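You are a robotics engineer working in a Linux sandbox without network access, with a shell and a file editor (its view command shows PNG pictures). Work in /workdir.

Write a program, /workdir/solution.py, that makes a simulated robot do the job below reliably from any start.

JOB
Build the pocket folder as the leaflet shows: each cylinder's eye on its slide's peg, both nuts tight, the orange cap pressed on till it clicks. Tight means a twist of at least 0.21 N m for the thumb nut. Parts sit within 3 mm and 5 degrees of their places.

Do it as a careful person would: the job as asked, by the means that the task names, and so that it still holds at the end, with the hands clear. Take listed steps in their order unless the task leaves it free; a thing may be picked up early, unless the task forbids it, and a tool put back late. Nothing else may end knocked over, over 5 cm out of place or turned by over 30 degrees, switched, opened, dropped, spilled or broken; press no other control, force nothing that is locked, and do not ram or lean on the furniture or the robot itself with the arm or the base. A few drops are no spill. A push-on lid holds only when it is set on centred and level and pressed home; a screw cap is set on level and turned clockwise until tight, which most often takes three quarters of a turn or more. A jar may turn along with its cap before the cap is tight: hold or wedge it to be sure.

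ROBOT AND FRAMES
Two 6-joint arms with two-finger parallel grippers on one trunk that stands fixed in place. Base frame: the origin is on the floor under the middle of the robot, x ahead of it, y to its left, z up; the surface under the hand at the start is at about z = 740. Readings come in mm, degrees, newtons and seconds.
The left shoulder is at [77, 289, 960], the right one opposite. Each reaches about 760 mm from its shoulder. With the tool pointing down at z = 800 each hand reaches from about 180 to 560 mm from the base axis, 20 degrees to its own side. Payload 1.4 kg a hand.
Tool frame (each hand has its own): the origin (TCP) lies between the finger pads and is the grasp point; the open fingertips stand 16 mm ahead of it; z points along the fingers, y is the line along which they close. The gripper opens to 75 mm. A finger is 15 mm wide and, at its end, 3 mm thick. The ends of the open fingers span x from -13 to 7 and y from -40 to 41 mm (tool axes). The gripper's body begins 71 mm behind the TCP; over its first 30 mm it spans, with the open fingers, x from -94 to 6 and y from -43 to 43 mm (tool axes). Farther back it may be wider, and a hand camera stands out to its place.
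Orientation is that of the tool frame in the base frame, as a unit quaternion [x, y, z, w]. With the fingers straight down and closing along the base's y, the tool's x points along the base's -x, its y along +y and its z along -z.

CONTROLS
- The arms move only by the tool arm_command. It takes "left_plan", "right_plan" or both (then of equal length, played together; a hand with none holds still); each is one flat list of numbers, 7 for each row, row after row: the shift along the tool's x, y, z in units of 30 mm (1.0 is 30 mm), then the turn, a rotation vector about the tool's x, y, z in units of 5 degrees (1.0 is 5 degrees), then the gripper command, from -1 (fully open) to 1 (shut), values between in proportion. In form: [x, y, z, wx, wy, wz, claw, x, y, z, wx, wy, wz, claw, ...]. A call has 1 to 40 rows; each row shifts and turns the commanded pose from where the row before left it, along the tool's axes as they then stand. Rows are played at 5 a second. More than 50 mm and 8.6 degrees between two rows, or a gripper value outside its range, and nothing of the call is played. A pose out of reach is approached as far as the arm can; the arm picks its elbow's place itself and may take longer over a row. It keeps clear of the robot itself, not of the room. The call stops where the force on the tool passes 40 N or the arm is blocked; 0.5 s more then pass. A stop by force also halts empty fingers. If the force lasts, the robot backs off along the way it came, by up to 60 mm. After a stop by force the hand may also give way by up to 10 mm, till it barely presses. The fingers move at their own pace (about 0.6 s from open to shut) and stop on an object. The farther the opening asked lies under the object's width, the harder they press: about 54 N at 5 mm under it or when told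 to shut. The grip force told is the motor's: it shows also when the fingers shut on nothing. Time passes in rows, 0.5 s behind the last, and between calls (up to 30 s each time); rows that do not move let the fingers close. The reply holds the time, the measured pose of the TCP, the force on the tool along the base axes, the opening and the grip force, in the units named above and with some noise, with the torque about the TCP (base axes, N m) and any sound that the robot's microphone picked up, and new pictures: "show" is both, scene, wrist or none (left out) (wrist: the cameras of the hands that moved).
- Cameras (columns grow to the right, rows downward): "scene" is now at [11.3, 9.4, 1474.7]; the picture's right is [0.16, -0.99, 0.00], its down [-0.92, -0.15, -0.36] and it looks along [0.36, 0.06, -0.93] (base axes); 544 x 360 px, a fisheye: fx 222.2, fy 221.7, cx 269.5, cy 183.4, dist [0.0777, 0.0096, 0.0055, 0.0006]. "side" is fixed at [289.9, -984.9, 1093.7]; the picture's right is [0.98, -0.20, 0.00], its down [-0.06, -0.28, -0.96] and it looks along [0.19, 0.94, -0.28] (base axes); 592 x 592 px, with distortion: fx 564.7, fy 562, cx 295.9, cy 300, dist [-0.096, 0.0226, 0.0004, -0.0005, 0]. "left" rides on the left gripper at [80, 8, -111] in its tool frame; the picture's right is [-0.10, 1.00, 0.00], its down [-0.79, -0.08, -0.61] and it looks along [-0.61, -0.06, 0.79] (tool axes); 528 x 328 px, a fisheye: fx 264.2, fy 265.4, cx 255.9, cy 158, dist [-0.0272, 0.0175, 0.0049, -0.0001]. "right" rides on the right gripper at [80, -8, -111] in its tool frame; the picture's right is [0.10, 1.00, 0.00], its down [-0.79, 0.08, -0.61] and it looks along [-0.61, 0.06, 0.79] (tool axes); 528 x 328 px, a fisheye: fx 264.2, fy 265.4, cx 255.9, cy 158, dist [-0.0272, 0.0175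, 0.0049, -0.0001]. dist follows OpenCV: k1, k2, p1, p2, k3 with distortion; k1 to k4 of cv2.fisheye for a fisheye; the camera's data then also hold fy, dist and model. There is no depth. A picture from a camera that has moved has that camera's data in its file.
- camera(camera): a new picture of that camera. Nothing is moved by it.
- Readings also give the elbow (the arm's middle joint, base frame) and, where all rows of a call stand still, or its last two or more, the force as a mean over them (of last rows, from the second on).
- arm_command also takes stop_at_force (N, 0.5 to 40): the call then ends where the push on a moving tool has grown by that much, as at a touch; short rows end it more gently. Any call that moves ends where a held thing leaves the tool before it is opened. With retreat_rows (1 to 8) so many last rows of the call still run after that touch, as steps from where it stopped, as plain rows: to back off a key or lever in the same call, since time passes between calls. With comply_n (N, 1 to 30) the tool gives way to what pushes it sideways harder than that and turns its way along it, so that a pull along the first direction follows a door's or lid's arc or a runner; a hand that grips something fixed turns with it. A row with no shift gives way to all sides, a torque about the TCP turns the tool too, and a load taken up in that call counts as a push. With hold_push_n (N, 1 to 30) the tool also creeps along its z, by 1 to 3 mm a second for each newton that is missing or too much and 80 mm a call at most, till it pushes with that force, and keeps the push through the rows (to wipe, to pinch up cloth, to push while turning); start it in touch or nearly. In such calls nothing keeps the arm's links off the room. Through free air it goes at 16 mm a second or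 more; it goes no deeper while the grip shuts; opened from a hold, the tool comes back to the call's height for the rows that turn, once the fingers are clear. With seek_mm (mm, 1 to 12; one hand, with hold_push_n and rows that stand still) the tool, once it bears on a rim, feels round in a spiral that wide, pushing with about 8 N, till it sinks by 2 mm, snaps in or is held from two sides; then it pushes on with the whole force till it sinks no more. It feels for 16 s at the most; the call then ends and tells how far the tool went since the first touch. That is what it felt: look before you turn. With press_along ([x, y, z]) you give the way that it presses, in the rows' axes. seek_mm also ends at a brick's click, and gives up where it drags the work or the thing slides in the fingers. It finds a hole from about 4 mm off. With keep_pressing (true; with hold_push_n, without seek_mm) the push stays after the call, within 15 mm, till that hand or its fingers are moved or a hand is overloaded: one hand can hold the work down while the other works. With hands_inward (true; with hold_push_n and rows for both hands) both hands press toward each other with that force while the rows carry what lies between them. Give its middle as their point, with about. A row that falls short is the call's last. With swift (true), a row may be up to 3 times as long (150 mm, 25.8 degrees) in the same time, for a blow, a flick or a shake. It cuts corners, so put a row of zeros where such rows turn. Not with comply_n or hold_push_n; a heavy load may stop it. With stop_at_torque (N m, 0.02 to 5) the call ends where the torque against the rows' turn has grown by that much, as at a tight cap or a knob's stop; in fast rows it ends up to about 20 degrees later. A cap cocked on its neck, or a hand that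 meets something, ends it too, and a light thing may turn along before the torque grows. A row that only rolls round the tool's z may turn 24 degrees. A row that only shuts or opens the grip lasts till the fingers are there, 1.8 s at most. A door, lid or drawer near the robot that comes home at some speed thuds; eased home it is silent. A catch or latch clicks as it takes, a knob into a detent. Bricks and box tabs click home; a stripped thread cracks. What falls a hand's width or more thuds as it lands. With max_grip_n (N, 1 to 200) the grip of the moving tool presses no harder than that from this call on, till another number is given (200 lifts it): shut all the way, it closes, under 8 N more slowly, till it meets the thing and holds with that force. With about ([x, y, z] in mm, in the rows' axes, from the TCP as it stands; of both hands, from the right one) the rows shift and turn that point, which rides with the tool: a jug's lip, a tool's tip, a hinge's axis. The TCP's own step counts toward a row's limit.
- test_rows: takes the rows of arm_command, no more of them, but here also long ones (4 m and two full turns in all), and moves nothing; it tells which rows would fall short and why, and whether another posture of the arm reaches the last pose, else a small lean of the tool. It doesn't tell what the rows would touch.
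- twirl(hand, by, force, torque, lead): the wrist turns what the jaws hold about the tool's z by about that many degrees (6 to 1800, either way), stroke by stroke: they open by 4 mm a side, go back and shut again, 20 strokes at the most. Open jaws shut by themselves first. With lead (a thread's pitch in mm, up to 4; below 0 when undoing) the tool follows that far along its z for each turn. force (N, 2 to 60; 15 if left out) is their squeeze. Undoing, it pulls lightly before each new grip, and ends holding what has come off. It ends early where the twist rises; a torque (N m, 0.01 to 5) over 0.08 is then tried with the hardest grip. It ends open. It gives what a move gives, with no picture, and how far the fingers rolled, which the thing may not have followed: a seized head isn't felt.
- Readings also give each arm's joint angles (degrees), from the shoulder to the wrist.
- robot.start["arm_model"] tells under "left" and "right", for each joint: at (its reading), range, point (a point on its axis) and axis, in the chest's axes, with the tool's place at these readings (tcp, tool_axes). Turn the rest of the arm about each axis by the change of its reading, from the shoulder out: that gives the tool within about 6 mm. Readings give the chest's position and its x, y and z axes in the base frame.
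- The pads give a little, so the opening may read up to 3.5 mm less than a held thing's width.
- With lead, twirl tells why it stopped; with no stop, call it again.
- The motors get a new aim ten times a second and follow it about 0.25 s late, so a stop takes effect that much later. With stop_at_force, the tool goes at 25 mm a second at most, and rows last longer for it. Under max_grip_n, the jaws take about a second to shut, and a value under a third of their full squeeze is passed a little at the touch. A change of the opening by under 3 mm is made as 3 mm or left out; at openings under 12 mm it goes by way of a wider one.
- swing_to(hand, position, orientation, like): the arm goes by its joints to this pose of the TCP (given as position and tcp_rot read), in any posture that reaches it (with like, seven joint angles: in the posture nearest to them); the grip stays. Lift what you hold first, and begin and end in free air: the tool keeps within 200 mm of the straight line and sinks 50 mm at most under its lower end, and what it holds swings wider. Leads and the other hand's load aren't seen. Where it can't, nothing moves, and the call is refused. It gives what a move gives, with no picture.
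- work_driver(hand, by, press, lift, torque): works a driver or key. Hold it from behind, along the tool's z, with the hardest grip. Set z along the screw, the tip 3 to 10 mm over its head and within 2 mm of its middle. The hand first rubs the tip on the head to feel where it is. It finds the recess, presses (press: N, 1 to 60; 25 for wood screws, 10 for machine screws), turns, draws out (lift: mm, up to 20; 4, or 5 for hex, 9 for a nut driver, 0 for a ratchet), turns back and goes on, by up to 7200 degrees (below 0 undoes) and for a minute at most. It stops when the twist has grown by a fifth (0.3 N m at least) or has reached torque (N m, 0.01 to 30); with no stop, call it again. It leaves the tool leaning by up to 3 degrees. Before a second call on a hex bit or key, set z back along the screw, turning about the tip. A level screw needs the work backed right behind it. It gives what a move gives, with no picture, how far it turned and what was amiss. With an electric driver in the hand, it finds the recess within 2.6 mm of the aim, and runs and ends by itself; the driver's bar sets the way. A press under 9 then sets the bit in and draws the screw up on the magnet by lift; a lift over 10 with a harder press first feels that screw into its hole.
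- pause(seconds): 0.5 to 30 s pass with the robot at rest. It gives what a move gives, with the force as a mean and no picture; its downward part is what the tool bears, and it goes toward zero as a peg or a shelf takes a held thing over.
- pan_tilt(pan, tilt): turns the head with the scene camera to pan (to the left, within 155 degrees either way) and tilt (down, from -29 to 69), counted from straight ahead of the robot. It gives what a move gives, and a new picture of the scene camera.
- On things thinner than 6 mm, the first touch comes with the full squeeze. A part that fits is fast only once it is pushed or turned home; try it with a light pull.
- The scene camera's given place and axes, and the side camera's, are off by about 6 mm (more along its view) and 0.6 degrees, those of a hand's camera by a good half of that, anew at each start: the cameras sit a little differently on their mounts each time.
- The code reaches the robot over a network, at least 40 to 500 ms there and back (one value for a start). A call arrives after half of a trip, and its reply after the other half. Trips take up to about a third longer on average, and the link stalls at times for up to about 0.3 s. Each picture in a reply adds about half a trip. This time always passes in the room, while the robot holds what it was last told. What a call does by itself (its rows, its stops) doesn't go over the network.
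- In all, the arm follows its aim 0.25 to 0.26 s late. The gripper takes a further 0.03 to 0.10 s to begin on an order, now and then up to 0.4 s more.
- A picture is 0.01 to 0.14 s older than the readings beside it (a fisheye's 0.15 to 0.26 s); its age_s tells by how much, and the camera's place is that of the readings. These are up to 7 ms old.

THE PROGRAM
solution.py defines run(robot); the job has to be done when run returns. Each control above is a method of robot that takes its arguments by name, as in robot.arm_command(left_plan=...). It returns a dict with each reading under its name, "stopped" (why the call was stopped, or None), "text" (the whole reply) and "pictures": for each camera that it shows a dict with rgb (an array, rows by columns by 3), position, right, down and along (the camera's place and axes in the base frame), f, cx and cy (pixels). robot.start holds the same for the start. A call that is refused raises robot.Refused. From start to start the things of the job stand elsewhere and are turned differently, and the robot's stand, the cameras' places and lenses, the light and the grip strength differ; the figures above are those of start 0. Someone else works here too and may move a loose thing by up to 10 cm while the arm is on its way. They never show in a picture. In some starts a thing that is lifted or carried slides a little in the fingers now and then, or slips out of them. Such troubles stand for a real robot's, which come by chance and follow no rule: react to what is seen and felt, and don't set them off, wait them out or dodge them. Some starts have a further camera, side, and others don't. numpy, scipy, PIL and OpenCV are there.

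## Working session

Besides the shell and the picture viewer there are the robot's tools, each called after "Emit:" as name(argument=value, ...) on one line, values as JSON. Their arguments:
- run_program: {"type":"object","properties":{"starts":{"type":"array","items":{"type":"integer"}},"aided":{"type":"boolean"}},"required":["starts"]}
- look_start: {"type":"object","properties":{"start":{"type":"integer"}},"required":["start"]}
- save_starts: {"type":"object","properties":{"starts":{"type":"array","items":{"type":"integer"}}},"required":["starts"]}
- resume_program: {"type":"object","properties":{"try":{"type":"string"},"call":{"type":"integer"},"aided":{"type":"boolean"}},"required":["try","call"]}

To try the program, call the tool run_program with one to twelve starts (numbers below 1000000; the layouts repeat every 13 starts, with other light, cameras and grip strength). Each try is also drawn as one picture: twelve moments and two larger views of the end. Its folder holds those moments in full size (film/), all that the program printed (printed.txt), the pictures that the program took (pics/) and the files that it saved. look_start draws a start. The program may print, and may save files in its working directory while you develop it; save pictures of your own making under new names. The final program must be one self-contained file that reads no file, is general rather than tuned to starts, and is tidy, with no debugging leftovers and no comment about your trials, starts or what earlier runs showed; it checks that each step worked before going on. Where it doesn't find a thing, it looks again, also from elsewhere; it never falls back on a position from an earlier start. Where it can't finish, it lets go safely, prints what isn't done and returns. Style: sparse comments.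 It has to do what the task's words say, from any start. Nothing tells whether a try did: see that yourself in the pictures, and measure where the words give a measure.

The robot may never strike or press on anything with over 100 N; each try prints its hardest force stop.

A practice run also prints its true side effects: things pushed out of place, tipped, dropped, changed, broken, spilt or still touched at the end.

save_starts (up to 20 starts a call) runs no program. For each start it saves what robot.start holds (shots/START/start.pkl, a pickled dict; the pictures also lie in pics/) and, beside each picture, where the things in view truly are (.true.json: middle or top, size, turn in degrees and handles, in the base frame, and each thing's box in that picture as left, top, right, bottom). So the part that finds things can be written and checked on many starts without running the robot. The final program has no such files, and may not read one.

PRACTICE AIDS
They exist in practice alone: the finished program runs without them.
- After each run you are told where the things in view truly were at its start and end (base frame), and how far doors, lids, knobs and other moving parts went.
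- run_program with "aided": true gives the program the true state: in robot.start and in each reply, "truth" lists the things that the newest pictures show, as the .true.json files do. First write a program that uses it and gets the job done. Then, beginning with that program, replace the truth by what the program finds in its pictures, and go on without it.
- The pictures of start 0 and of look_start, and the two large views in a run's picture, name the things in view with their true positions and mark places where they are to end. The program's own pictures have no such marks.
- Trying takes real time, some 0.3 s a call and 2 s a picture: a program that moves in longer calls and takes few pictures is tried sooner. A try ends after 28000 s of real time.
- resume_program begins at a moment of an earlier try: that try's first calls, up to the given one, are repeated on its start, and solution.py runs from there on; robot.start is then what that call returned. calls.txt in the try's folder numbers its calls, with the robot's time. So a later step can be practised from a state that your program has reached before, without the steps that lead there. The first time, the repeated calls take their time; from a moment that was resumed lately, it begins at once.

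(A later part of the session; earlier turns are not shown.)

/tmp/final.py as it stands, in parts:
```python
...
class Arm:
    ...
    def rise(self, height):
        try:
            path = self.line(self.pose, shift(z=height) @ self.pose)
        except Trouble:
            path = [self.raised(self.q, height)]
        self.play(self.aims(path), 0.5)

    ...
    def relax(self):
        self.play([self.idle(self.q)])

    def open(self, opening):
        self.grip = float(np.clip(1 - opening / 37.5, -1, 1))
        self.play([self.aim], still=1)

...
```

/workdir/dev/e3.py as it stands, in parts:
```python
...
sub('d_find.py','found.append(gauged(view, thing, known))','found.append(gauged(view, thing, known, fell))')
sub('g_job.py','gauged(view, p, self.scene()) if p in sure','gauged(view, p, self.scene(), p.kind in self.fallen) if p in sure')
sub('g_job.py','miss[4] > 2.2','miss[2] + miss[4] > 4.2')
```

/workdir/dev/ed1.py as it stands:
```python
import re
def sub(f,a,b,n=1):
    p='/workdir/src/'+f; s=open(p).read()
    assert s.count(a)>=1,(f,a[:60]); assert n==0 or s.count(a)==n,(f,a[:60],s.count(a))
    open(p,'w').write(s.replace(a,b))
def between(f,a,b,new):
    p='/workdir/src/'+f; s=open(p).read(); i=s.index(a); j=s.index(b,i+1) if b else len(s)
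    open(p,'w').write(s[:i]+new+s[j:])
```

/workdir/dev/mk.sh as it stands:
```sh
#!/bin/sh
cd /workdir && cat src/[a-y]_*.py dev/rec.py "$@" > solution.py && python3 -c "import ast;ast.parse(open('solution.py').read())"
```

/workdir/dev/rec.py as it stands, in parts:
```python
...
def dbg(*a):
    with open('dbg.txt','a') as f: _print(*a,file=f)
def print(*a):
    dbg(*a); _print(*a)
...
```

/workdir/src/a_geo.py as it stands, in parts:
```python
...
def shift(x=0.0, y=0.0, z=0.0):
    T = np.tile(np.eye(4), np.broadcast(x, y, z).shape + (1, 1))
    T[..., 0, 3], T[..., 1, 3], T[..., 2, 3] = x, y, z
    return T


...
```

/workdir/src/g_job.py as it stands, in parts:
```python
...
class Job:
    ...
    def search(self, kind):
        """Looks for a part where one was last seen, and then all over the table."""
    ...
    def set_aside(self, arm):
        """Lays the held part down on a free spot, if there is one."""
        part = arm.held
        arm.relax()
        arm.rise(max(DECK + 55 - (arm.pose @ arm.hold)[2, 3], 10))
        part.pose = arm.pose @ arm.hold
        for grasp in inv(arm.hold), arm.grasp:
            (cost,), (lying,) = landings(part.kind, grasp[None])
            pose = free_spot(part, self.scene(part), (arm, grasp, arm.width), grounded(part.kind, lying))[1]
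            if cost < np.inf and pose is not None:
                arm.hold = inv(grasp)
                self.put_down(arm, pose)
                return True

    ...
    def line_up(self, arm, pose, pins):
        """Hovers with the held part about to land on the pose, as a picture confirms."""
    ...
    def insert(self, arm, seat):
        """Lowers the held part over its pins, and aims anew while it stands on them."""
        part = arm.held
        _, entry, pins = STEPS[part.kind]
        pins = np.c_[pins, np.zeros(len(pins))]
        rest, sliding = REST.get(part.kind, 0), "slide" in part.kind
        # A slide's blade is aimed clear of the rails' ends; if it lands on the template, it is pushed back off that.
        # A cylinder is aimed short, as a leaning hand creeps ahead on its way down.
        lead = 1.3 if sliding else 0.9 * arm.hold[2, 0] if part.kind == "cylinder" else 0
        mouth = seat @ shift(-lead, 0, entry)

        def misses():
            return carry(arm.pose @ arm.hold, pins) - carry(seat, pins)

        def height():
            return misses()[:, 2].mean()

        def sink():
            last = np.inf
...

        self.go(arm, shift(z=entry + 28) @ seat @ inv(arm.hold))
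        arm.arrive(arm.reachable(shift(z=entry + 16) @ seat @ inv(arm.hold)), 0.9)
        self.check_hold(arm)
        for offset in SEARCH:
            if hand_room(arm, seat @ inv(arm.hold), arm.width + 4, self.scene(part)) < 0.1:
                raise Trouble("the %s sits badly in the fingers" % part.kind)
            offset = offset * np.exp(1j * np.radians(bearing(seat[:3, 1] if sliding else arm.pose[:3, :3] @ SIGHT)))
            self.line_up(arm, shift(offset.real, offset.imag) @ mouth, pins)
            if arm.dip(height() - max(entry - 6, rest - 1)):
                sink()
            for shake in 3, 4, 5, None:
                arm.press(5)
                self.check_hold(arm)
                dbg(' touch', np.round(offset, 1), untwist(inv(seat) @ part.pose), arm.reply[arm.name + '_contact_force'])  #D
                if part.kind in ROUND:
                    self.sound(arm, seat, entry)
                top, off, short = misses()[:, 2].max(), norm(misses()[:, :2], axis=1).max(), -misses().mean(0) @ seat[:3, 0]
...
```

Emit:
resume_program(try="032_start31", call=424, aided=true)

```text
start 31: the program ran to its end; ended at 2217 s after 661 calls; force stops 0; side effects: none; picture: runs/033_start31/film.png
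truly, at the start (base frame, mm): pocket template middle [274.0, 105.0, 750.0], turned -93.0 degrees; long folding slide middle [487.0, 532.0, 752.0], turned -173.0 degrees; air cylinder middle [799.0, -232.0, 757.0], turned 46.0 degrees; long folding slide middle [732.0, 554.0, 752.0], turned -20.0 degrees; air cylinder middle [543.0, -314.0, 757.0], turned -129.0 degrees; short folding slide middle [484.0, 399.0, 752.0], turned -162.0 degrees; air cylinder middle [509.0, -144.0, 757.0], turned -51.0 degrees; short folding slide middle [606.0, 485.0, 752.0], turned -149.0 degrees; air cylinder middle [640.0, -200.0, 757.0], turned 59.0 degrees; bridge bar middle [373.0, -410.0, 745.0], turned -46.0 degrees; spacer sleeve middle [708.0, -214.0, 751.0], turned 164.0 degrees; spacer sleeve middle [373.0, 58.0, 751.0], turned -124.0 degrees; thumb nut middle [359.0, -19.0, 747.0], turned 65.0 degrees; thumb nut middle [395.0, -170.0, 747.0], turned 128.0 degrees; size coding cap middle [694.0, -284.0, 752.0], turned 31.0 degrees
truly, at the end (base frame, mm): pocket template middle [506.0, 80.0, 762.0], turned -90.0 degrees; long folding slide middle [491.0, 171.0, 764.0], turned 90.0 degrees; air cylinder middle [628.0, 16.0, 769.0], turned -26.0 degrees; long folding slide middle [491.0, -11.0, 764.0], turned -90.0 degrees; air cylinder middle [629.0, 144.0, 769.0], turned 25.0 degrees; short folding slide middle [586.0, 123.0, 764.0], turned 26.0 degrees; air cylinder middle [491.0, -58.0, 769.0], turned -89.0 degrees; short folding slide middle [586.0, 37.0, 764.0], turned -26.0 degrees; air cylinder middle [492.0, 218.0, 769.0], turned 91.0 degrees; bridge bar middle [545.0, 79.0, 778.0], turned 90.0 degrees; spacer sleeve middle [546.0, -18.0, 763.0], turned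 -120.0 degrees; spacer sleeve middle [545.0, 178.0, 763.0], turned -104.0 degrees; thumb nut middle [545.0, 178.0, 791.0], turned -93.0 degrees; thumb nut middle [545.0, -18.0, 791.0], turned 55.0 degrees; size coding cap middle [443.0, -55.0, 764.0], turned -140.0 degrees; leaflet middle [810.0, 48.0, 873.0], turned -94.0 degrees
Trying again: the left arm fell short: stopped in row 6 (left hand): the held thing left the tool; the commanded pose is now the measured one.
Nut tight at about 0.39 N m.
Nut tight at about 0.38 N m.
```

```bash
cd /workdir; cat runs/033_start31/printed.txt; grep -v "^    poise\|^   look\|turned\| back\| twist" runs/033_start31/dbg.txt | cut -c1-200 | head -150
```

```text
Trying again: the left arm fell short: stopped in row 6 (left hand): the held thing left the tool; the commanded pose is now the measured one.
Nut tight at about 0.39 N m.
Nut tight at about 0.38 N m.
CHECKPOINT 424 before cylinder 0s
PLAN cylinder [ 539.94 -223.83  754.8 ] 15.8 right False 40.0 39.7 [  8.  40. 118. -27.  95.   3.] [ 6. 52. 94. 62. 77. 22.]
  explain [('cyl', np.float64(0.35), 142, False), ('cyl', np.float64(0.24), 143, False), ('cyl', np.float64(0.17), 162, False), ('cyl', np.float64(0.19), 162, False), ('cyl', np.float64(0.09), 89, Fal
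 new cylinder [ 538.53 -214.13  755.92] 0.35 143 False [('cylinder', np.float64(0.0))]
PLAN cylinder [ 538.53 -214.13  755.92] 24.7 right False 131.0 39.0 [ 24.  71.  52.  60. 119. -77.] [-12.  44. 104.   8.  39. -61.]
  explain [('cyl', np.float64(0.78), 143, False), ('cyl', np.float64(0.37), 143, False), ('cyl', np.float64(0.43), 143, False), ('cyl', np.float64(0.32), 142, False), ('cyl', np.float64(0.13), 142, Fa
 new cylinder [ 535.44 -215.1   755.92] 0.78 143 False [('cylinder', np.float64(0.0))]
PLAN cylinder [ 535.44 -215.1   755.92] 30.5 right False 135.0 39.0 [ 19.  74.  40.  74. 108. -80.] [ 29.  41. 114.  -1. 139.  56.]
 down [ 1.19 -0.74 -1.75  0.15 -0.03  0.15] 1.9942991122962894
 shut 38.9 [ 0.65  0.06  1.02 -0.32  0.12  0.01]
 gone cylinder [ 481.94 -200.31  779.59]
  explain [('cyl', np.float64(0.41), 89, np.False_), ('cyl', np.float64(0.8), 89, np.False_), ('cyl', np.float64(0.32), 0, np.False_), ('cyl', np.float64(0.21), 0, np.False_), ('cyl', np.float64(0.2),
 new cylinder [ 476.01 -193.16  776.55] 0.8 90 False []
PLAN cylinder [ 476.01 -193.16  776.55] 14.4 right False 50.0 29.6 [-4. 67. 65. 64. 52. 65.] [ 30.  39. 110.  14. 131.  63.]
 down [-0.83 -1.36 -0.71 -0.12 -0.59  0.31] 0.011031964894186785
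 shut 29.3 [-1.07 -0.01 -0.66  0.14 -0.6  -0.35]
PLAN cylinder [ 448.23 -158.49  760.02] 6.6 left True 45.0 29.6 [49. 65. 63. 10. 95.  6.] [ 20.  68.  54.  26. 120.  35.]
PLAN cylinder [ 446.13 -157.61  760.02] 6.3 left True 45.0 29.6 [49. 64. 64.  9. 95.  6.] [ 20.  68.  54.  27. 120.  35.]
PLAN cylinder [ 446.4  -157.48  760.02] 6.3 left True 45.0 29.6 [49. 64. 65.  9. 95.  6.] [ 20.  68.  54.  27. 120.  35.]
 down [-2.57 -1.89  1.2   1.14  0.16  0.76] 0.9649724530498816
 shut 29.5 [-5.37 -0.99  1.69  0.83 -0.22  0.41]
 lined 1.7 [ 2.45 -2.84  6.45 -1.21 -1.51  0.14]
 lined 0.4 [ 2.43 -2.81 10.68 -0.63 -0.46  0.07]
 sink [-1.18  0.42 14.53  0.38  0.61  0.16]
 sink [-0.11 -0.13  3.94  0.04  0.13 -0.03]
 touch 0j [-0.44 -0.7   0.8  -0.2  -0.2  -0.04] [-2.0, 1.0, 6.5]
SEATED cylinder True True [-0.27 -0.69  0.76  0.38 -0.02 -0.21] [(629, 144, 769, 25, 0)]
CHECKPOINT 514 before cylinder 952s
DRAG cylinder [ 795.44 -233.43  756.85] right 30 70.0 [  5.  92.  29. -10. 104.  94.] [-59.76  -5.41   0.  ] [ -5.85 -53.1   14.31]
DRAG cylinder [ 789.56 -233.39  756.85] right 30 70.0 [  5.  88.  36. -14. 104.  94.] [-59.75  -5.46   0.  ] [ -5.45 -53.23  13.94]
 over 2.0 [-0.17 21.3  -2.05 -1.68 -1.35  0.79] [(799, -232, 757, 46, 0)]
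 over 0.9 [ 0.88 15.44 -3.12 -1.32  0.38 -0.  ] [(799, -232, 757, 46, 0)]
 pressed [-1.13 -1.44 -0.72 -0.09 -0.11  0.22] [0.4, -1.1, 4.3] [(799, -232, 757, 46, 0)]
 dragged [-15.13  -1.37  -0.37   0.2   -0.21  -0.14] [11.6, 1.0, -3.1] [(783, -233, 757, 45, 0)]
 dragged [-29.78  -3.59  -0.58   0.3   -0.38  -0.15] [10.5, 1.1, -2.1] [(769, -235, 757, 45, 0)]
 dragged [-45.74  -3.88  -0.69   0.29  -0.24  -0.08] [9.9, 1.2, -1.9] [(753, -236, 757, 45, 0)]
 dragged [-60.48  -5.76  -0.99   0.16  -0.1   -0.12] [8.1, 0.4, -1.9] [(738, -238, 757, 45, 0)]
CLEAR sleeve [ 698.02 -213.52  750.77] [ 550. -280.  740.]
 down [ 0.45  1.34 -0.32 -0.18  0.35 -0.07] -0.1393531064269382
 shut 16.8 [-0.67  0.1  -0.72 -0.03  0.15  0.04]
DRAG cylinder [ 728.1  -237.49  756.85] right 0 50.0 [ 1. 73. 54.  3. 87. 86.] [-59.74  -5.59   0.  ] [ -3.02 -35.89  24.18]
 over 1.4 [-1.58 15.79 -7.85 -0.79 -0.56 -0.3 ] [(738, -238, 757, 45, 0)]
 pressed [-0.33 -2.84 -1.78 -0.57  0.79 -0.43] [-10.0, -0.2, 6.7] [(738, -238, 757, 45, 0)]
 dragged [-13.48  -0.44  -0.16   0.18  -0.01  -0.04] [11.3, 0.6, -0.7] [(724, -238, 757, 45, 0)]
 dragged [-28.47  -2.29  -0.15   0.21  -0.01  -0.15] [9.6, 0.6, -1.3] [(709, -238, 757, 45, 0)]
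 dragged [-43.71  -3.08  -0.22   0.25   0.15  -0.17] [9.4, 0.3, -1.7] [(693, -239, 757, 45, 0)]
 dragged [-58.06  -5.69  -0.26   0.2   -0.08  -0.27] [8.5, 0.4, -0.2] [(679, -242, 757, 45, 0)]
PLAN cylinder [ 668.08 -243.28  756.85] 15.0 right False 55.0 29.6 [ -2.  68.  60.   7.  53. -32.] [ 33.  40. 113.   5. 141.  62.]
 down [-4.05 -0.84 -0.76  0.24 -0.11  0.06] 3.755235529198103
 down [-0.81  1.04 -0.46 -0.07  0.57  0.52] 0.9261380973485984
 shut 29.3 [-0.89  0.06 -0.44  0.    0.54  0.46]
PLAN cylinder [ 448.75 -160.42  756.85] 7.3 left True 45.0 29.6 [49. 63. 68.  7. 95.  6.] [26. 70. 52. 16. 90. -0.]
  explain [('cyl', np.float64(0.0), 88, np.True_), ('cyl', np.float64(0.0), 25, np.True_), ('cyl', np.float64(0.13), 91, np.True_), ('cyl', np.float64(0.0), 82, np.True_), ('cyl', np.float64(0.14), 86
 down [-1.63  1.3  -0.44  0.11 -0.11  0.02] 1.4646859578141402
 shut 29.3 [-2.17  0.05 -0.11 -0.2  -0.28 -0.14]
  !! 602 arm_command stopped in row 6 (left hand): the held thing left the tool; the commanded pose is now the measured one ['heard: thud']
Trying again: the left arm fell short: stopped in row 6 (left hand): the held thing left the tool; the commanded pose is now the measured one.
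 gone cylinder [ 539.36 -105.52  844.09]
  explain [('cyl', np.float64(0.19), 90, np.False_), ('cyl', np.float64(0.14), 143, np.False_), ('cyl', np.float64(0.11), 162, np.False_), ('cyl', np.float64(0.09), 142, np.False_), ('cyl', np.float64
  explain [('cyl', np.float64(0.81), 90, np.False_), ('cyl', np.float64(0.58), 89, np.False_), ('cyl', np.float64(0.43), 89, np.False_), ('cyl', np.float64(0.47), 90, np.False_), ('cyl', np.float64(0.
 new cylinder [ 382.12 -219.01  754.8 ] 0.81 90 False []
PLAN cylinder [ 382.12 -219.01  754.8 ] 19.5 right False 70.0 39.7 [ 4. 51. 88. 56. 75. 45.] [  21.   35.  126.   32.   35. -106.]
 down [ 0.72 -0.62 -0.04  0.23  0.06  0.24] 0.28098685518341426
 shut 39.4 [0.5  0.17 0.14 0.29 0.04 0.08]
 gone cylinder [267.95 -80.57 759.47]
  explain [('cyl', np.float64(0.33), 161, False), ('cyl', np.float64(0.38), 0, False), ('cyl', np.float64(0.5), 161, False), ('cyl', np.float64(0.27), 89, False), ('cyl', np.float64(0.23), 89, False),
 new cylinder [266.9  -78.98 756.85] 0.74 0 False []
PLAN cylinder [266.9  -78.98 756.85] 7.4 left True 45.0 29.6 [ 47.  54.  81.  54.  44. -99.] [26. 70. 52. 16. 90. -0.]
 down [-1.16 -0.08 -0.5  -0.31 -0.05 -0.01] 1.1746791910494494
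 shut 29.3 [-0.55 -0.   -0.28 -0.18  0.04 -0.15]
 lined 1.16 [ 2.75  0.57  6.58 -0.32 -0.79  0.45]
 lined 0.61 [ 3.63  0.16 10.64  0.   -0.93  0.12]
 sink [-1.86  0.17 10.87  0.11  0.59  0.02]
 touch 0j [-0.38 -0.03  0.65 -0.07  0.1   0.06] [-2.6, 2.4, 5.8]
SEATED cylinder True True [ 0.03 -0.61 -0.1  -0.23 -0.1  -0.65] [(628, 16, 769, -26, 0)]
CHECKPOINT 666 before sleeve 1254s
PLAN sleeve [361.72  56.69 750.77] 1.7 left True 15.0 18.0 [ 49.  44. 100.  38. 104. -92.] [ 24.  63.  60.  58. 104. -98.]
 down [-0.03  1.21 -3.11 -0.27  0.04 -0.14] 2.995558417724965
 shut 16.3 [ 0.33  0.17 -1.74 -0.16  0.27 -0.11]
 lined 0.43 [ 2.88 -2.63 10.82 -0.69 -1.29 -0.06]
 sink [-1.25  0.8  38.69  0.78  0.15 -0.17]
 sink [-0.75  0.12 24.96  0.33  0.17 -0.07]
 sink [-0.33  0.08 14.72  0.26  0.   -0.05]
 sink [ 0.25  0.94  5.03  0.21 -0.01  0.05]
 touch -0j [-0.6  -0.81 -0.84 -0.05  0.34 -0.2 ] [-7.0, 3.1, 6.2]
 sound [-0.6  -0.81 -0.84] -2.8 -49.2 in
SEATED sleeve True True [-0.28 -0.13  1.69  0.05  0.09 -0.  ] [(545, 178, 763, -104, 0)]
CHECKPOINT 697 before sleeve 1311s
PLAN sleeve [ 553.49 -280.31  750.77] 3.4 right True 25.0 18.0 [  0.  51.  81.  26.  78. -28.] [30. 63. 56. 37. 89. -1.]
 down [ 1.03 -1.13 -0.51 -0.04  0.44  0.26] 0.027717362134467294
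 shut 16.7 [ 1.14  0.05 -0.7  -0.05  0.26  0.23]
 lined 0.62 [ 0.87 -1.77  7.79 -0.48 -0.55  0.02]
 sink [-1.84  1.   36.04  0.74  0.31 -0.02]
 sink [-0.87  0.06 23.65  0.18  0.09 -0.07]
 sink [-0.66  0.25 11.76  0.1   0.13 -0.18]
 touch 0j [ 0.05 -1.07  0.01 -0.01 -0.27 -0.13] [-4.3, -2.3, 7.7]
 sound [ 0.05 -1.07  0.01] -1.0 -76.5 in
SEATED sleeve True True [-0.45 -0.51  0.32 -0.01 -0.37  0.  ] [(545, -18, 763, -120, 0)]
CHECKPOINT 725 before bar 1361s
PLAN bar [ 363.97 -409.87  744.7 ] 11.2 right False 0.0 23.8 [-22.  39. 107.  35.  90.  22.] [ 51.  41. 102.  38.  89. -10.]
 down [-1.28  0.58 -1.75  0.12 -0.02  0.31] 1.7456697272396013
 shut 23.4 [-1.47  0.16 -0.83  0.38  0.09  0.32]
PLAN bar [269.99 -40.65 744.7 ] 4.6 left True 15.0 23.8 [ 41.  42. 106.  32.  74. 100.] [ 13.  66.  50.  64.  74. 103.]
 down [-0.88  2.14 -0.25 -0.66 -0.36 -0.27] 0.010715979396536568
 shut 23.4 [-0.56  0.05 -0.11 -0.27 -0.3  -0.12]
 lined 0.61 [ 0.24  3.16 10.73  1.34 -0.36  0.16]
 sink [-0.92 -0.59 18.6  -0.21  0.09  0.14]
 sink [-0.47  0.94  7.84 -0.11  0.04  0.14]
 touch (-0+0j) [ 0.28  0.7   0.2  -0.04  0.71  0.25] [-4.2, 1.5, 5.1]
SEATED bar True True [ 0.92  0.78 -0.24 -0.1   0.11  0.19] [(545, 79, 778, 90, 0)]
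CHECKPOINT 775 before nut 1452s
PLAN nut [348.09 -20.27 747.43] 1.6 left True 15.0 27.2 [34. 54. 81. 50. 74. 83.] [ 24.  60.  58.  63. 104. -97.]
 down [ 0.54 -1.22 -2.58  0.28 -0.11 -0.01] 2.63239793744458
 shut 26.1 [-0.18  0.01  1.02 -0.35  0.01 -0.19]
 lined 0.4 [-2.36  1.55  9.81  0.76  0.9   0.09]
 touch -0j [ 0.06  0.35  5.55  0.08 -0.37 -0.24] [-4.0, 2.0, 4.7]
 sound [0.06 0.35 5.55] -0.8 -8.5 in
SEATED nut True True [0.06 0.19 0.13 0.14 0.03 0.  ] [(545, 178, 797, -105, 0)]
CHECKPOINT 802 before nut 1501s
PLAN nut [ 367.3  -166.76  747.43] 3.1 right True 25.0 27.2 [ 17.  32. 117.  28.  65. -83.] [30. 61. 53. 41. 89. -1.]
  explain []
 down [-1.08  0.05 -0.58 -0.32  0.13  0.18] 0.9811150817644148
 shut 26.2 [-0.36  0.01  0.44 -0.23  0.05  0.2 ]
 lined 0.34 [-0.82  2.22  8.48  0.73  0.38 -0.04]
 touch 0j [ 0.14  0.41 14.25  0.    0.2  -0.11] [-0.3, -0.4, 6.7]
 sound [ 0.14  0.41 14.25] -0.5 1.1 top
 lined 1.42 [ 0.77  2.19  9.83  1.43  0.3  -0.19]
 lined 0.27 [-0.87  2.79 10.71  1.26  0.12  0.09]
 sink [ 1.01 -1.13  7.65 -0.22 -0.18 -0.01]
 touch 0j [ 0.43 -0.1   5.24  0.66  0.18 -0.01] [-5.0, -2.5, 6.2]
 sound [ 0.43 -0.1   5.24] 0.2 -14.3 in
SEATED nut True True [ 0.26 -0.4  -0.45  0.45  0.19 -0.  ] [(545, -18, 797, 47, 0)]
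CHECKPOINT 847 tighten nut 1582s
STROKE right 112 35.0
 straddle [-1.72 -2.52 -2.02  0.53  0.05 -0.26]
 straddle [ 0.43  1.42  0.74 -0.18  0.3   0.39]
  !! 917 arm_command stopped in row 6 (right hand): the torque grew by the amount asked; the commanded pose is now the measured one []
 stopped [0.06, 0.06, -0.3] [(545, -18, 791, 71, 0)]
 straddle [-1.15 -1.7  -0.37  0.15  0.13  0.16]
Nut tight at about 0.39 N m.
CHECKPOINT 946 tighten nut 1854s
STROKE left 160 14.999999999999996
 straddle [-4.05 -0.64 -3.24  0.45 -0.21 -0.53]
 straddle [ 0.99 -0.82 -0.85  0.34 -0.18 -0.03]
  !! 1000 arm_command stopped in row 13 (left hand): the torque grew by the amount asked; the commanded pose is now the measured one []
 stopped [-0.07, -0.04, -0.3] [(545, 178, 791, -84, 0)]
 straddle [-3.06 -0.76 -2.05  0.   -0.41 -0.07]
 straddle [-1.47  0.1  -1.85  0.09 -0.28  0.08]
Nut tight at about 0.38 N m.
CHECKPOINT 1029 before cap 2114s
```

```bash
cd /workdir; awk '/before bar/,/SEATED bar/' runs/032_start30/dbg.txt | grep -v "^    poise" | cut -c1-210
```

```text
CHECKPOINT 473 before bar 819s
PLAN bar [ 374.49 -296.83  744.7 ] 9.8 right False 0.0 23.8 [  1.  36. 112.  34.  88.   2.] [ 32.  32. 119.  31.  87. -11.]
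   look 122 #479 836s r [ 0.3 -0.6  0.8  0.1  0.1  0.2] pla:0.91/153 bar:0.97/62
   look 123 #483 842s r [ 0.1 -0.2 -0.2  0.  -0.   0. ] pla:0.84/147 bar:0.97/56
 down [ 0.34  0.21 -2.69 -0.   -0.07  0.  ] 2.6920043461315117
   look 124 #486 845s r [-0.2  0.5  0.5 -0.2 -0.1  0. ] pla:0.87/146 bar:0.95/41
 shut 23.5 [ 0.52  0.04 -1.49 -0.04  0.27  0.02]
   look 125 #489 850s r [ 0.  -0.1 -0.   0.   0.   0. ] pla:0.30/1 bar:0.95/40 [-0.1 -0.1  0.8 -0.   0.5 -0. ]
PLAN bar [ 305.36 -159.75  744.7 ] 3.5 left True 15.0 23.8 [53. 65. 58. 56. 76. 94.] [ 16.  63.  56.  57.  77. 108.]
   look 126 #500 872s l [ 0.3  0.  -0.2 -0.1 -0.   0.1] pla:0.88/14 bar:0.62/96 cap:0.79/20 nut:0.95/66
 new bar [ 267.96 -206.91  744.7 ] 0.35 0 False [('bar', np.float64(0.34))]
PLAN bar [ 267.96 -206.91  744.7 ] 4.8 left True 15.0 23.8 [58. 71. 47. 60. 76. 98.] [ 14.  62.  58.  56.  77. 107.]
   look 127 #502 874s l [-0.1  0.4  1.5 -0.   0.2 -0. ] pla:0.69/4 bar:0.97/66
   look 128 #507 883s l [-0.2  0.2 -0.2  0.  -0.  -0. ] bar:0.96/43
 down [ 0.02  1.32  0.05 -0.33  0.01 -0.42] -0.03867152186523981
   look 129 #509 885s l [ 0.  -0.   0.2 -0.   0.   0. ] bar:0.93/27
 shut 23.5 [-0.23 -0.04  0.26  0.06 -0.02 -0.53]
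   look 130 #515 897s l [-1.2  0.8  2.2 -0.1  0.2 -0.2] pla:0.86/198 bar:0.88/26 [-0.2  0.   0.6 -0.   0.4  0.1]
   look 131 #520 907s l [-0.3 -0.2  0.3 -0.1  0.1 -0. ] pla:0.83/196 bar:0.93/27 [-0.1  0.   0.2 -0.   0.  -0. ]
 lined 0.73 [-0.64 -3.23  9.85 -1.12  0.25 -0.21]
   look 132 #522 910s l [ 0.  -0.2  0.2 -0.   0.   0. ] pla:0.83/191 bar:0.93/26 [-0.1  0.   0.2 -0.   0.2  0. ]
 lined 0.37 [-1.09 -2.85  9.92 -1.01  0.32  0.09]
   look 133 #527 914s l [-0.4  0.1 -1.3  0.1 -0.1 -0.1] pla:0.82/188 bar:0.93/26 [ 0.  -0.  -0.1  0.   0.   0. ]
 touch (-0+0j) [-1.63  0.5  23.67  0.25  0.41  0.11] [3.0, 0.3, 6.3]
   look 134 #540 941s l [-0.2  0.3  1.5 -0.1  0.2 -0. ] pla:0.84/196 bar:0.93/26 [ 0.  -0.  -0.1  0.   0.1  0. ]
 lined 1.04 [-0.02 -3.42  9.59 -1.02  0.39  0.05]
   look 135 #548 958s l [-0.3  0.1  0.3 -0.  -0.  -0. ] pla:0.83/190 bar:0.93/26 [ 0.1 -0.  -0.2  0.   0.   0. ]
 lined 0.6 [-1.24 -3.44 10.89 -1.14  0.27  0.08]
   look 136 #553 962s l [ 0.  -0.2 -1.4  0.1 -0.2  0.1] pla:0.80/188 bar:0.93/26 [ 0.  -0.  -0.1  0.   0.   0. ]
 touch (-0+0j) [-2.15  0.62 23.33  0.39  0.55  0.05] [3.5, 0.2, 7.2]
   look 137 #560 975s l [-0.2  0.6  1.6 -0.1  0.3 -0. ] pla:0.84/195 bar:0.93/26 [ 0.1  0.  -0.2  0.  -0.1  0. ]
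 lined 1.51 [ 0.73 -2.58  9.55 -0.78  0.21  0.07]
   look 138 #564 982s l [ 0.1 -0.3  0.2 -0.   0.   0.1] pla:0.85/190 bar:0.93/26 [-0.  -0.   0.1 -0.   0.1  0. ]
 lined 0.51 [-1.13 -3.15 10.1  -1.05  0.3   0.08]
   look 139 #569 987s l [-0.5  0.3 -1.4  0.1 -0.2 -0.1] pla:0.80/188 bar:0.93/26 [-0. -0.  0.  0.  0.  0.]
 touch (-0+0j) [-1.69  0.49 23.15  0.44  0.44  0.15] [-1.5, 0.5, 5.4]
   look 140 #574 994s l [-0.1  0.1  1.4 -0.1  0.2 -0. ] pla:0.84/195 bar:0.93/26 [ 0.  0. -0.  0.  0. -0.]
 lined 0.97 [ 0.2  -2.75  8.44 -0.83  0.16  0.08]
   look 141 #581 1009s l [-0.3  0.   0.5 -0.  -0.  -0. ] pla:0.85/196 bar:0.93/27 [ 0.1 -0.  -0.2  0.  -0.1  0. ]
 lined 1.35 [ 0.05 -3.17  7.22 -0.88  0.03  0.08]
   look 142 #587 1021s l [ 0.2 -0.   0.3 -0.   0.   0.1] pla:0.86/195 bar:0.93/27 [ 0.  -0.  -0.1  0.  -0.1  0. ]
 lined 0.48 [-0.32 -2.57  8.74 -0.87  0.22  0.16]
   look 143 #592 1026s l [-0.1 -0.4 -1.5  0.1 -0.2 -0. ] pla:0.84/191 bar:0.89/27 [-0.  -0.   0.1 -0.   0.1  0. ]
 touch (-0.1+0.9j) [ 1.67  1.   21.9   0.28 -0.19  0.34] [-1.4, -0.3, 4.8]
   look 144 #601 1043s l [-0.4  0.8  1.7 -0.1  0.1 -0.1] pla:0.82/193 bar:0.89/27 [-0.1  0.   0.3 -0.   0.2 -0. ]
 lined 2.34 [ 1.35 -3.49  9.   -1.03  0.22  0.14]
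   look 145 #606 1052s l [-0.   0.2 -0.4  0.  -0.   0. ] pla:0.85/187 bar:0.93/27 [ 0.   0.  -0.  -0.  -0.1 -0. ]
 lined 0.61 [-0.82 -3.37 13.17 -1.31  0.2  -0.1 ]
   look 146 #611 1057s l [-0.2 -0.2 -0.9  0.1 -0.1 -0. ] pla:0.83/184 bar:0.93/27 [ 0.1 -0.1 -0.2  0.  -0.1  0. ]
 touch (-0.4-0.8j) [-2.93  2.19 23.08  0.68  0.42  0.01] [-7.0, 2.2, 4.5]
   look 147 #617 1067s l [ 0.2  0.2  1.6 -0.1  0.2  0.1] pla:0.82/193 bar:0.93/27 [ 0.   0.  -0.1  0.  -0.1 -0. ]
 lined 1.27 [ 0.64 -2.34  7.77 -0.84 -0.23 -0.08]
   look 148 #620 1072s l [-0.3  0.4 -1.1  0.  -0.1 -0.1] pla:0.80/195 bar:0.93/27 [-0.1 -0.1  0.4 -0.   0.3  0.1]
 lined 0.31 [-0.8  -2.28  7.82 -0.8   0.59  0.11]
   look 149 #625 1076s l [-0.  -0.5 -0.4  0.1 -0.1  0.1] pla:0.85/188 bar:0.93/27 [ 0.1  0.  -0.2  0.  -0.1 -0. ]
 touch (0.8+0.2j) [-0.46 -0.   23.15  0.26  0.43  0.08] [-0.7, 0.5, 5.3]
   look 150 #640 1108s l [-0.5  0.9  1.2 -0.1  0.1 -0.1] pla:0.82/201 bar:0.89/27 [-0.1 -0.   0.3 -0.   0.1  0. ]
 lined 2.58 [ 1.61 -3.11  7.66 -0.66  0.19  0.28]
   look 151 #650 1130s l [-0.1 -0.2  0.9 -0.   0.2  0. ] pla:0.83/190 bar:0.84/27 [-0.  -0.   0.1 -0.  -0.   0. ]
 lined 0.97 [-0.36 -2.59  7.04 -0.63 -0.04  0.25]
   look 152 #657 1144s l [ 0.1  0.2  0.3 -0.   0.1  0. ] pla:0.81/191 bar:0.93/27 [ 0.1  0.  -0.2  0.  -0.2 -0. ]
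 lined 0.48 [-0.27 -2.44  8.97 -1.03  0.14  0.03]
   look 153 #662 1149s l [-0.4  0.  -1.3  0.1 -0.3 -0. ] pla:0.84/195 bar:0.93/27 [-0.  -0.   0.  -0.   0.1  0. ]
 touch (-0.8+0.8j) [ 1.52  0.55 22.47  0.19  0.35  0.16] [-1.5, 1.9, 4.2]
   look 154 #674 1173s l [-0.2  0.3  1.1 -0.   0.1 -0. ] pla:0.86/188 bar:0.89/27 [-0.  -0.   0.1 -0.   0.1 -0. ]
 lined 0.68 [-0.29 -2.59  8.   -0.85  0.29  0.17]
   look 155 #679 1178s l [-0.2 -0.2 -0.9  0.1 -0.1  0. ] pla:0.82/187 bar:0.93/27 [ 0.1  0.  -0.2  0.  -0.1  0. ]
 touch (0.3-1.6j) [-2.59  0.42 23.18  0.32  0.45  0.17] [-0.7, 0.7, 5.6]
   look 156 #684 1185s l [-0.2  0.5  1.8 -0.1  0.3 -0. ] pla:0.86/199 bar:0.93/27 [ 0.  0. -0.  0. -0. -0.]
 lined 1.6 [ 0.92 -1.86  7.49 -0.64 -0.02  0.12]
   look 157 #692 1202s l [ 0.1 -0.1  0.2 -0.   0.   0.1] pla:0.83/195 bar:0.93/27 [-0.1  0.   0.2 -0.   0.   0. ]
 lined 0.26 [-0.88 -2.9  10.01 -1.15  0.2  -0.13]
   look 158 #697 1207s l [-0.3 -0.4 -0.9  0.1 -0.2 -0. ] pla:0.79/197 bar:0.93/27 [-0.  -0.   0.   0.   0.1  0. ]
 touch (0.5+1.6j) [ 3.41  0.68 10.01  0.87 -0.3   0.06] [-0.1, 0.2, 1.9]
   look 159 #702 1214s l [ 0.   0.6  1.3 -0.1  0.3 -0. ] pla:0.84/188 bar:0.93/27 [ 0.  0. -0.  0. -0. -0.]
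 lined 1.53 [ 0.54 -1.98  8.41 -0.81  0.26  0.29]
   look 160 #704 1217s l [-0.  -0.1  0.   0.   0.   0. ] pla:0.83/188 bar:0.89/27 [-0.1 -0.   0.3 -0.   0.1  0. ]
 lined 0.34 [-0.86 -2.93  9.51 -1.06  0.25  0.06]
   look 161 #709 1222s l [-0.2 -0.1 -1.4  0.1 -0.2 -0. ] pla:0.83/188 bar:0.93/27 [-0.  -0.   0.   0.   0.2 -0. ]
 touch (-1.1-0.6j) [-0.85  0.99 23.43 -0.03  0.15  0.  ] [3.5, -0.4, 6.3]
   look 162 #716 1234s l [-0.   0.4  1.6 -0.1  0.2  0. ] pla:0.84/192 bar:0.93/27 [ 0.  0. -0.  0. -0.  0.]
 lined 1.7 [ 0.92 -2.65  9.49 -0.9   0.06  0.16]
   look 163 #721 1244s l [-0.5  0.5 -1.2  0.  -0.2 -0.1] pla:0.85/190 bar:0.93/27 [-0.   0.   0.1 -0.   0.1 -0. ]
 lined 0.45 [-0.93 -2.51  7.86 -1.07  0.38  0.02]
   look 164 #726 1248s l [ 0.2 -0.7 -0.4  0.1 -0.1  0.1] pla:0.84/188 bar:0.93/27 [ 0.  -0.  -0.1  0.   0.   0. ]
 touch (1.2-1j) [-1.68 -0.74 23.56 -0.06  0.27 -0.02] [-4.3, 2.1, 5.5]
   look 165 #731 1256s l [ 0.1  0.3  1.9 -0.1  0.3 -0. ] pla:0.86/198 bar:0.93/27 [-0.   0.   0.1 -0.   0.  -0. ]
 lined 1.62 [ 0.94 -1.98  8.06 -0.95  0.11  0.04]
   look 166 #734 1260s l [-0.2 -0.  -0.2  0.  -0.  -0. ] pla:0.84/196 bar:0.93/26 [-0.1 -0.   0.3 -0.   0.3  0. ]
 lined 0.29 [-0.81 -3.3  11.02 -1.21  0.83  0.04]
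 sink [ 1.81  1.32 15.57  0.47  0.56  0.16]
 sink [ 0.93  0.33  4.03  0.31 -0.04 -0.02]
   look 167 #740 1267s l [-0.1 -0.2 -0.8  0.   0.  -0.1] pla:0.80/193 bar:0.93/26 [ 0.1  0.  -0.3  0.  -0.1 -0. ]
 touch (-0.6+2.2j) [ 1.38 -0.02 -0.56  0.33  0.05  0.17] [2.2, 0.7, 4.9]
   look 168 #744 1273s l [-0.  -0.6  0.3 -0.   0.   0. ] pla:0.81/204 bar:0.94/63
SEATED bar True True [-1.25  0.04 -0.28  0.08 -0.34  0.17] [(545, 79, 778, 90, 0)]
```

```bash
cd /workdir/dev; cat > q3.py <<'E'
import glob,re,numpy as np,collections
np.set_printoptions(precision=2,suppress=True,linewidth=200)
ENTRY={'template':8.3,'long slide':5.6,'short slide':5.6,'cylinder':19.4,'sleeve':45.6,'bar':24,'nut':13.6,'cap':9.4}
seqs=collections.defaultdict(list)
for f in sorted(glob.glob('/workdir/runs/029*/dbg.txt')+glob.glob('/workdir/runs/03*/dbg.txt')):
    cur=[];kind=None;lined=False
    for l in open(f):
        if l.startswith('PLAN'): kind=l[5:].split(' [')[0]; cur=[]
        if l.startswith(' lined'): lined=True
        if l.startswith(' touch') and lined:
            lined=False; cur.append(np.array(re.search(r'\[([^\]]*)\]',l).group(1).split(),float))
        if l.startswith('SEATED'): seqs[kind].append((f[14:26],np.array(cur)))
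for kind,S in seqs.items():
    print(kind,len(S),sorted(collections.Counter(len(c) for _,c in S).items()))
    pairs=[(c[k,:2],c[k+1,:2]) for _,c in S for k in range(min(len(c)-1,2)) if c[k,2]>ENTRY[kind]-3 and c[k+1,2]>ENTRY[kind]-3]
    for f,c in S:
        if len(c)>2: print('    ',f,*[x[:3] for x in c[:4]])
E
python3 q3.py
```

```text
template 18 [(1, 18)]
long slide 36 [(1, 36)]
short slide 36 [(1, 36)]
cylinder 72 [(1, 60), (2, 6), (3, 2), (5, 3), (8, 1)]
     030_start13/ [ 1.57  0.41 20.24] [-2.98 -0.25  9.09] [ 1.22  0.67 20.43] [ 3.13  0.02 20.29]
     030_start14/ [ 0.96 -0.41 20.71] [ 2.2   0.41 20.57] [ 3.44  0.66 20.78] [ 2.34 -0.34 20.63]
     031_start17/ [ 1.56 -0.18 20.3 ] [ 1.21  0.08 20.43] [ 0.39 -0.41 20.46] [ 2.12  0.38 20.46]
     031_start20/ [ 0.66 -0.85 20.34] [ 3.64 -2.26 20.33] [-0.94 -1.12  0.71]
     031_start21/ [ 0.76  0.68 20.49] [ 1.32  0.03 20.45] [ 1.09  0.01 20.39] [ 1.79  0.37 20.43]
     031_start22/ [ 1.01  0.35 20.71] [-1.88 -1.07  8.55] [-0.7  -0.19  0.83]
sleeve 36 [(1, 35), (3, 1)]
     030_start14/ [-2.54  2.97 45.35] [-0.7   2.22 45.52] [ 0.45 -0.86  0.24]
bar 18 [(1, 16), (2, 1), (12, 1)]
     032_start30/ [-1.63  0.5  23.67] [-2.15  0.62 23.33] [-1.69  0.49 23.15] [ 1.67  1.   21.9 ]
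nut 36 [(1, 35), (2, 1)]
cap 18 [(1, 17), (2, 1)]
```

```bash
cd /workdir/dev; python3 - <<'E'
from ed1 import *
sub('g_job.py','''        # A cylinder is aimed short, as a leaning hand creeps ahead on its way down.
        lead = 1.3 if sliding else 0.9 * arm.hold[2, 0] if part.kind == "cylinder" else 0
        mouth = seat @ shift(-lead, 0, entry)
''','''        # Other parts are aimed short by as much as the hand creeps ahead on its way down.
        lead = seat[:3, 0] * (1.3 if sliding else 0.9 * arm.hold[2, 0] if part.kind == "cylinder" else 0)
''')
sub('g_job.py','''            self.line_up(arm, shift(offset.real, offset.imag) @ mouth, pins)
''','''            aim = np.array([offset.real, offset.imag, entry])
            self.line_up(arm, shift(*aim - lead) @ seat, pins)
''')
sub('g_job.py','''                return
            arm.relax()
            arm.rise(entry + 8 - height())
''','''                return
            if not sliding and height() > entry - 3:
                lead[:2] += 0.5 * np.clip(misses().mean(0) - aim, -2, 2)[:2]
            arm.relax()
            arm.rise(entry + 8 - height())
''')
E
cat ../src/c_view.py; cat final.sh full.py
```

```text
# ---------------------------------------------------------------- pictures

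class View:
    """A fisheye picture. pose is the best estimate of the camera's place."""

    def __init__(self, picture):
        self.data, self.rgb = picture, picture["rgb"]
        u, _, v = np.linalg.svd(np.array([picture["right"], picture["down"], picture["along"]]).T)
        self.pose = shift(*picture["position"])
        self.pose[:3, :3] = u @ v
        self.soft = cv2.GaussianBlur(self.rgb.astype(np.float32), (0, 0), 0.6)
        self.tones = self.soft @ np.array([[0.3, 0.59, 0.11], [0.6, -0.6, 0], [-0.2, -0.3, 0.5]], np.float32).T
        self.focal = np.array([picture["f"], picture["fy"]])
        self.centre = np.array([picture["cx"], picture["cy"]])
        self.grid = np.mgrid[:self.rgb.shape[1], :self.rgb.shape[0]].T.astype(float)
        self.free = norm((self.grid - self.centre) / self.focal, axis=2) < 1.07
        self.chamfers = None

    def bend(self, angle):
        return angle * np.polyval(list(self.data["dist"])[::-1] + [1], angle * angle)

    def project(self, P):
        r = np.hypot(P[..., :1], P[..., 1:2]) + 1e-9
        return P[..., :2] / r * self.bend(np.arctan2(r, P[..., 2:])) * self.focal + self.centre

    def pixels(self, points):
        return self.project(carry(inv(self.pose), points))

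    def rays(self, uv):
        d = (uv - self.centre) / self.focal
        angles = np.linspace(0, 1.7, 400)
        angle = np.interp(norm(d, axis=-1, keepdims=True), self.bend(angles), angles)
        return np.concatenate([unit(d) * np.sin(angle), np.cos(angle)], -1) @ self.pose[:3, :3].T

    def ground(self, uv, z):
        ray, eye = self.rays(uv), self.pose[:3, 3]
        return eye + ray * (z - eye[2]) / np.minimum(ray[..., 2:], -1e-3)

    def shows(self, uv):
        height, width = self.free.shape
        u, v = np.moveaxis(np.round(uv).astype(int), -1, 0)
        inside = (u > 2) & (u < width - 3) & (v > 2) & (v < height - 3)
        return inside & self.free[np.clip(v, 0, height - 1), np.clip(u, 0, width - 1)]

    def share(self, thing):
        return self.shows(self.pixels(carry(thing.pose, thing.shape.cloud))).mean()

    def silhouette(self, thing, paints=None):
        mask = np.zeros(self.free.shape, np.uint8)
        for corners, paint in zip(thing.shape.corners, thing.shape.paints):
            if paints is None or paint in paints:
                steps = np.linspace(0, 1, 5)[:, None, None, None] if len(corners) < 12 else np.zeros((1, 1, 1, 1))
                P = carry(inv(self.pose) @ thing.pose, (corners + steps * (corners[:, None] - corners)).reshape(-1, 3))
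                P = P[P[:, 2] > -0.1 * norm(P, axis=1)]
                if len(P) > 2:
                    cv2.fillConvexPoly(mask, cv2.convexHull(np.round(self.project(P) * 8).astype(np.int32)), 1, shift=3)
        return mask > 0

    def outline(self, thing, others):
        """The thing's visible edge points: own frame, pixels, normals, weights and pixel gradients."""
        T = inv(self.pose) @ thing.pose
        eye = inv(T)[:3, 3]
        P, tangent = thing.shape.contour(eye)
        keep = np.flatnonzero(self.shows(self.project(carry(T, P))))
        keep = keep[~thing.shape.hides(eye, P[keep], -0.15)]
        for other in others:
            if other is not thing and len(keep):
                A = inv(other.pose) @ thing.pose
                keep = keep[~other.shape.hides(carry(A, eye[None])[0], carry(A, P[keep]), -0.3)]
        P, tangent = P[keep], tangent[keep]
        uv = self.project(carry(T, P))
        slopes = np.stack([self.project(carry(T, P + 0.1 * e)) - uv for e in np.eye(3)], -1) * 10
        run = np.einsum("pij,pj->pi", slopes, tangent)
        return P, uv, unit(run[:, ::-1] * [1, -1]), np.minimum(norm(run, axis=1), 1.3), slopes

    def search(self, uv, normal, reach):
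        """Offset along each normal of the likeliest edge, and how clear it is."""
        steps = np.arange(-reach - 1, reach + 1.01, 0.5)
        profile = 0
        for aside in -0.8, 0, 0.8:
            Q = (uv + aside * normal[:, ::-1] * [1, -1])[:, None] + normal[:, None] * steps[:, None]
            profile = profile + cv2.remap(self.tones, Q.astype(np.float32), None, cv2.INTER_CUBIC, None, cv2.BORDER_REPLICATE) / 3
        g = norm(profile[:, 2:] - profile[:, :-2], axis=2)
        before, here, after = g[:, :-2], g[:, 1:-1], g[:, 2:]
        peak = (here >= before) & (here > after) & (here > 3)
        offset = peak * (steps[2:-2] + 0.25 * (before - after) / np.minimum(before - 2 * here + after, -1e-6))
        score = peak * np.minimum(here, 25) * np.exp(-1.1 * (offset / reach) ** 2)
        best = np.arange(len(uv)), score.argmax(1)
        return offset[best], np.minimum(here[best] / 12, 1) * peak[best]

    def chamfer(self):
        if self.chamfers is None:
            gx, gy = cv2.Sobel(self.tones, cv2.CV_32F, 1, 0) / 8, cv2.Sobel(self.tones, cv2.CV_32F, 0, 1) / 8
            a, b, c = (gx * gx).sum(2), (gx * gy).sum(2), (gy * gy).sum(2)
            angle, size = np.arctan2(2 * b, a - c) / 2, 10 * np.sqrt(a + c)
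            edges = cv2.Canny((size * np.cos(angle)).astype(np.int16), (size * np.sin(angle)).astype(np.int16), 30, 50, L2gradient=True)
            gaps = [(edges == 0) | (np.abs(np.sin(angle - k * np.pi / 8)) > 0.36) for k in range(8)]
            self.chamfers = np.array([cv2.distanceTransform(g.astype(np.uint8), cv2.DIST_L2, 3) for g in gaps])
        return self.chamfers


def motion_slopes(P, slopes):
    """Pixel shift of each point for a twist of its frame."""
    return np.concatenate([slopes, np.radians(np.cross(P[:, None], slopes))], -1)


def anneal(view, uv, normal, weight, J, cov, rng, count=500):
    """Random search for the twist that lays an outline on the picture's edges."""
    pick = rng.permutation(len(uv))[:300]
    uv, normal, weight = uv[pick], normal[pick], weight[pick]
    root = np.linalg.cholesky(cov + 1e-9 * np.eye(6))
    J = J[pick] @ root
    spread = np.sqrt((J * J).sum((1, 2)).mean())
    if spread < 1.5:
        return np.zeros(6)
    chamfers = np.where(view.free, view.chamfer(), -1)
    chamfers[:, [0, -1]] = chamfers[:, :, [0, -1]] = -1
    height, width = view.free.shape
    way = np.round(bearing(normal) / 22.5).astype(int) % 8
    Z = rng.normal(size=(3 * count, 6)) * rng.uniform(0, 1.5, (3 * count, 1))
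    for level in range(9):
        Q = uv + 0.5 + (Z @ J.reshape(-1, 6).T).reshape(len(Z), -1, 2)
        d = chamfers[way, np.clip(Q[..., 1], 0, height - 1).astype(int), np.clip(Q[..., 0], 0, width - 1).astype(int)]
        misses = np.where(d < 0, 0.6, np.minimum(d / max(min(spread / 2, 10) * 0.75 ** level, 2.5), 1))
        best = Z[np.argsort(misses @ weight / weight.sum() + 0.004 * (Z * Z).sum(1))[:count // 20]]
        scatter = 0.3 * np.cov(best.T) + np.eye(6) * (0.25 * 0.7 ** level) ** 2
        Z = np.vstack([best, best[rng.integers(len(best), size=count)] + rng.multivariate_normal(np.zeros(6), scatter, count)])
    return root @ best[0]


def frame_change(T):
    """Takes a twist in the frame T to the same motion in the frame that T is given in."""
    R = T[:3, :3]
    return np.block([[R, np.radians(np.cross(T[:3, 3], R.T).T)], [np.zeros((3, 3)), R]])


def sigmas(*values):
    return np.diag(np.square(np.array(values, float)))


def fit(view, camera_cov, fixed, loose, others=(), held=None):
    """Moves the camera and the loose things (thing: covariance) till their outlines meet the picture.

    The held thing rides with the camera. Returns the covariances and each thing's edge support.
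    """
    rng = np.random.default_rng(0)
    things = list(fixed) + list(loose)
    scene = things + [t for t in others if t not in things]
    start = [view.pose] + [inv(view.pose) @ t.pose if t is held else t.pose for t in loose]
    prior = inv(block_diag(camera_cov, *loose.values()) + 1e-8 * np.eye(6 * len(start)))
    x = np.zeros((len(start), 6))

    def trace(chosen):
        view.pose = start[0] @ twist(x[0])
        for k, t in enumerate(loose, 1):
            t.pose = (view.pose if t is held else np.eye(4)) @ start[k] @ twist(x[k])
        rows = []
        for t in chosen:
            P, uv, normal, weight, slopes = view.outline(t, scene)
            own, J = motion_slopes(P, slopes), np.zeros((len(P), 2, len(x), 6))
            if t is not held:
                J[:, :, 0] = -own @ frame_change(inv(t.pose) @ view.pose)
            if t in loose:
                J[:, :, 1 + list(loose).index(t)] = own
            rows.append((uv, normal, weight, J, np.full(len(P), things.index(t))))
        return [np.concatenate(column) for column in zip(*rows)]

    if fixed:
        for share in 1, 0.1:
            uv, normal, weight, J, _ = trace(fixed)
            if weight.sum() > 40:
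                x[0] += anneal(view, uv, normal, weight, J[:, :, 0], camera_cov * share, rng)
    for k, t in enumerate(loose, 1):
        uv, normal, weight, J, _ = trace([t])
        if weight.sum() > 6:
            x[k] += anneal(view, uv, normal, weight, J[:, :, k], loose[t], rng, 250)
    for reach in 4, 3, 2, 2:
        uv, normal, weight, J, owner = trace(things)
        if len(uv) == 0:
            return inv(prior), {t: (0.0, 0.0) for t in things}
        A = np.einsum("pi,pij->pj", normal, J.reshape(len(J), 2, -1))
        offset, clear = view.search(uv, normal, reach)
        step = np.zeros(x.size)
        for _ in range(5):
            w = 2 * clear * weight / (1 + (3 * (offset - A @ step) / reach) ** 2)
            information = A.T @ (A * w[:, None]) + prior
            step = np.linalg.solve(information, A.T @ (w * offset) - prior @ x.ravel())
        x += step.reshape(-1, 6)
    trace(things[:1])
    good = weight * (clear > 0) * (np.abs(offset - A @ step) < 1)
    seen = [weight[owner == k].sum() for k in range(len(things))]
    return inv(information), {t: (good[owner == k].sum() / (seen[k] + 2), seen[k]) for k, t in enumerate(things)}


#!/bin/sh
cd /workdir && cat src/[a-z]_*.py | grep -v '  #D$' > "${1:-solution.py}" && python3 -c "import ast;ast.parse(open('${1:-solution.py}').read())"
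_run=run
def run(robot):
    REC[0]=Rec(robot)
    try: _run(REC[0])
    finally: save()
```

```bash
cd /workdir; cp -r src dev/src_033; dev/mk.sh dev/full.py; cat dev/sum.py
```

```text
import sys,glob,re
for d in sorted(glob.glob(f'/workdir/runs/{sys.argv[1]}*')):
    print(d); row=None
    for l in open(d+'/dbg.txt'):
        l=l.replace('np.float64','')
        if l.startswith('PLAN'):
            if row: print('  ',row)
            m=re.match(r'PLAN (.*?) \[.*?\] (\S+) (\w)\w+ (\w+) (\S+) (\S+) \[.*?\] \[(.*)\]',l); row=f"{m[1]:12s}{m[3]} {'' if m[4]=='True' else '*'}lean{float(m[5]):.0f} w{m[6]} q[{' '.join(x.rstrip('.') for x in m[7].split())}] "
        elif row is not None:
            if l.startswith(' down') and l.count('] ')==1: row+='d'
            elif l.startswith(' lined'): row+='l'
            elif l.startswith(' touch'): row+='T'
            elif l.startswith('SEATED'): row+=' ok' if 'True True' in l else ' NO'
            elif l.startswith('Trying'): row+=' !'+l[14:50].strip()
            elif l.startswith('DRAG'): row+=' DRAG'
            elif l.startswith(' gone'): row+=' gone'
            elif l.startswith('CHECKPOINT'): row+=' #%s %s'%(l.split()[1],l.split()[-1])
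    print('  ',row)
```

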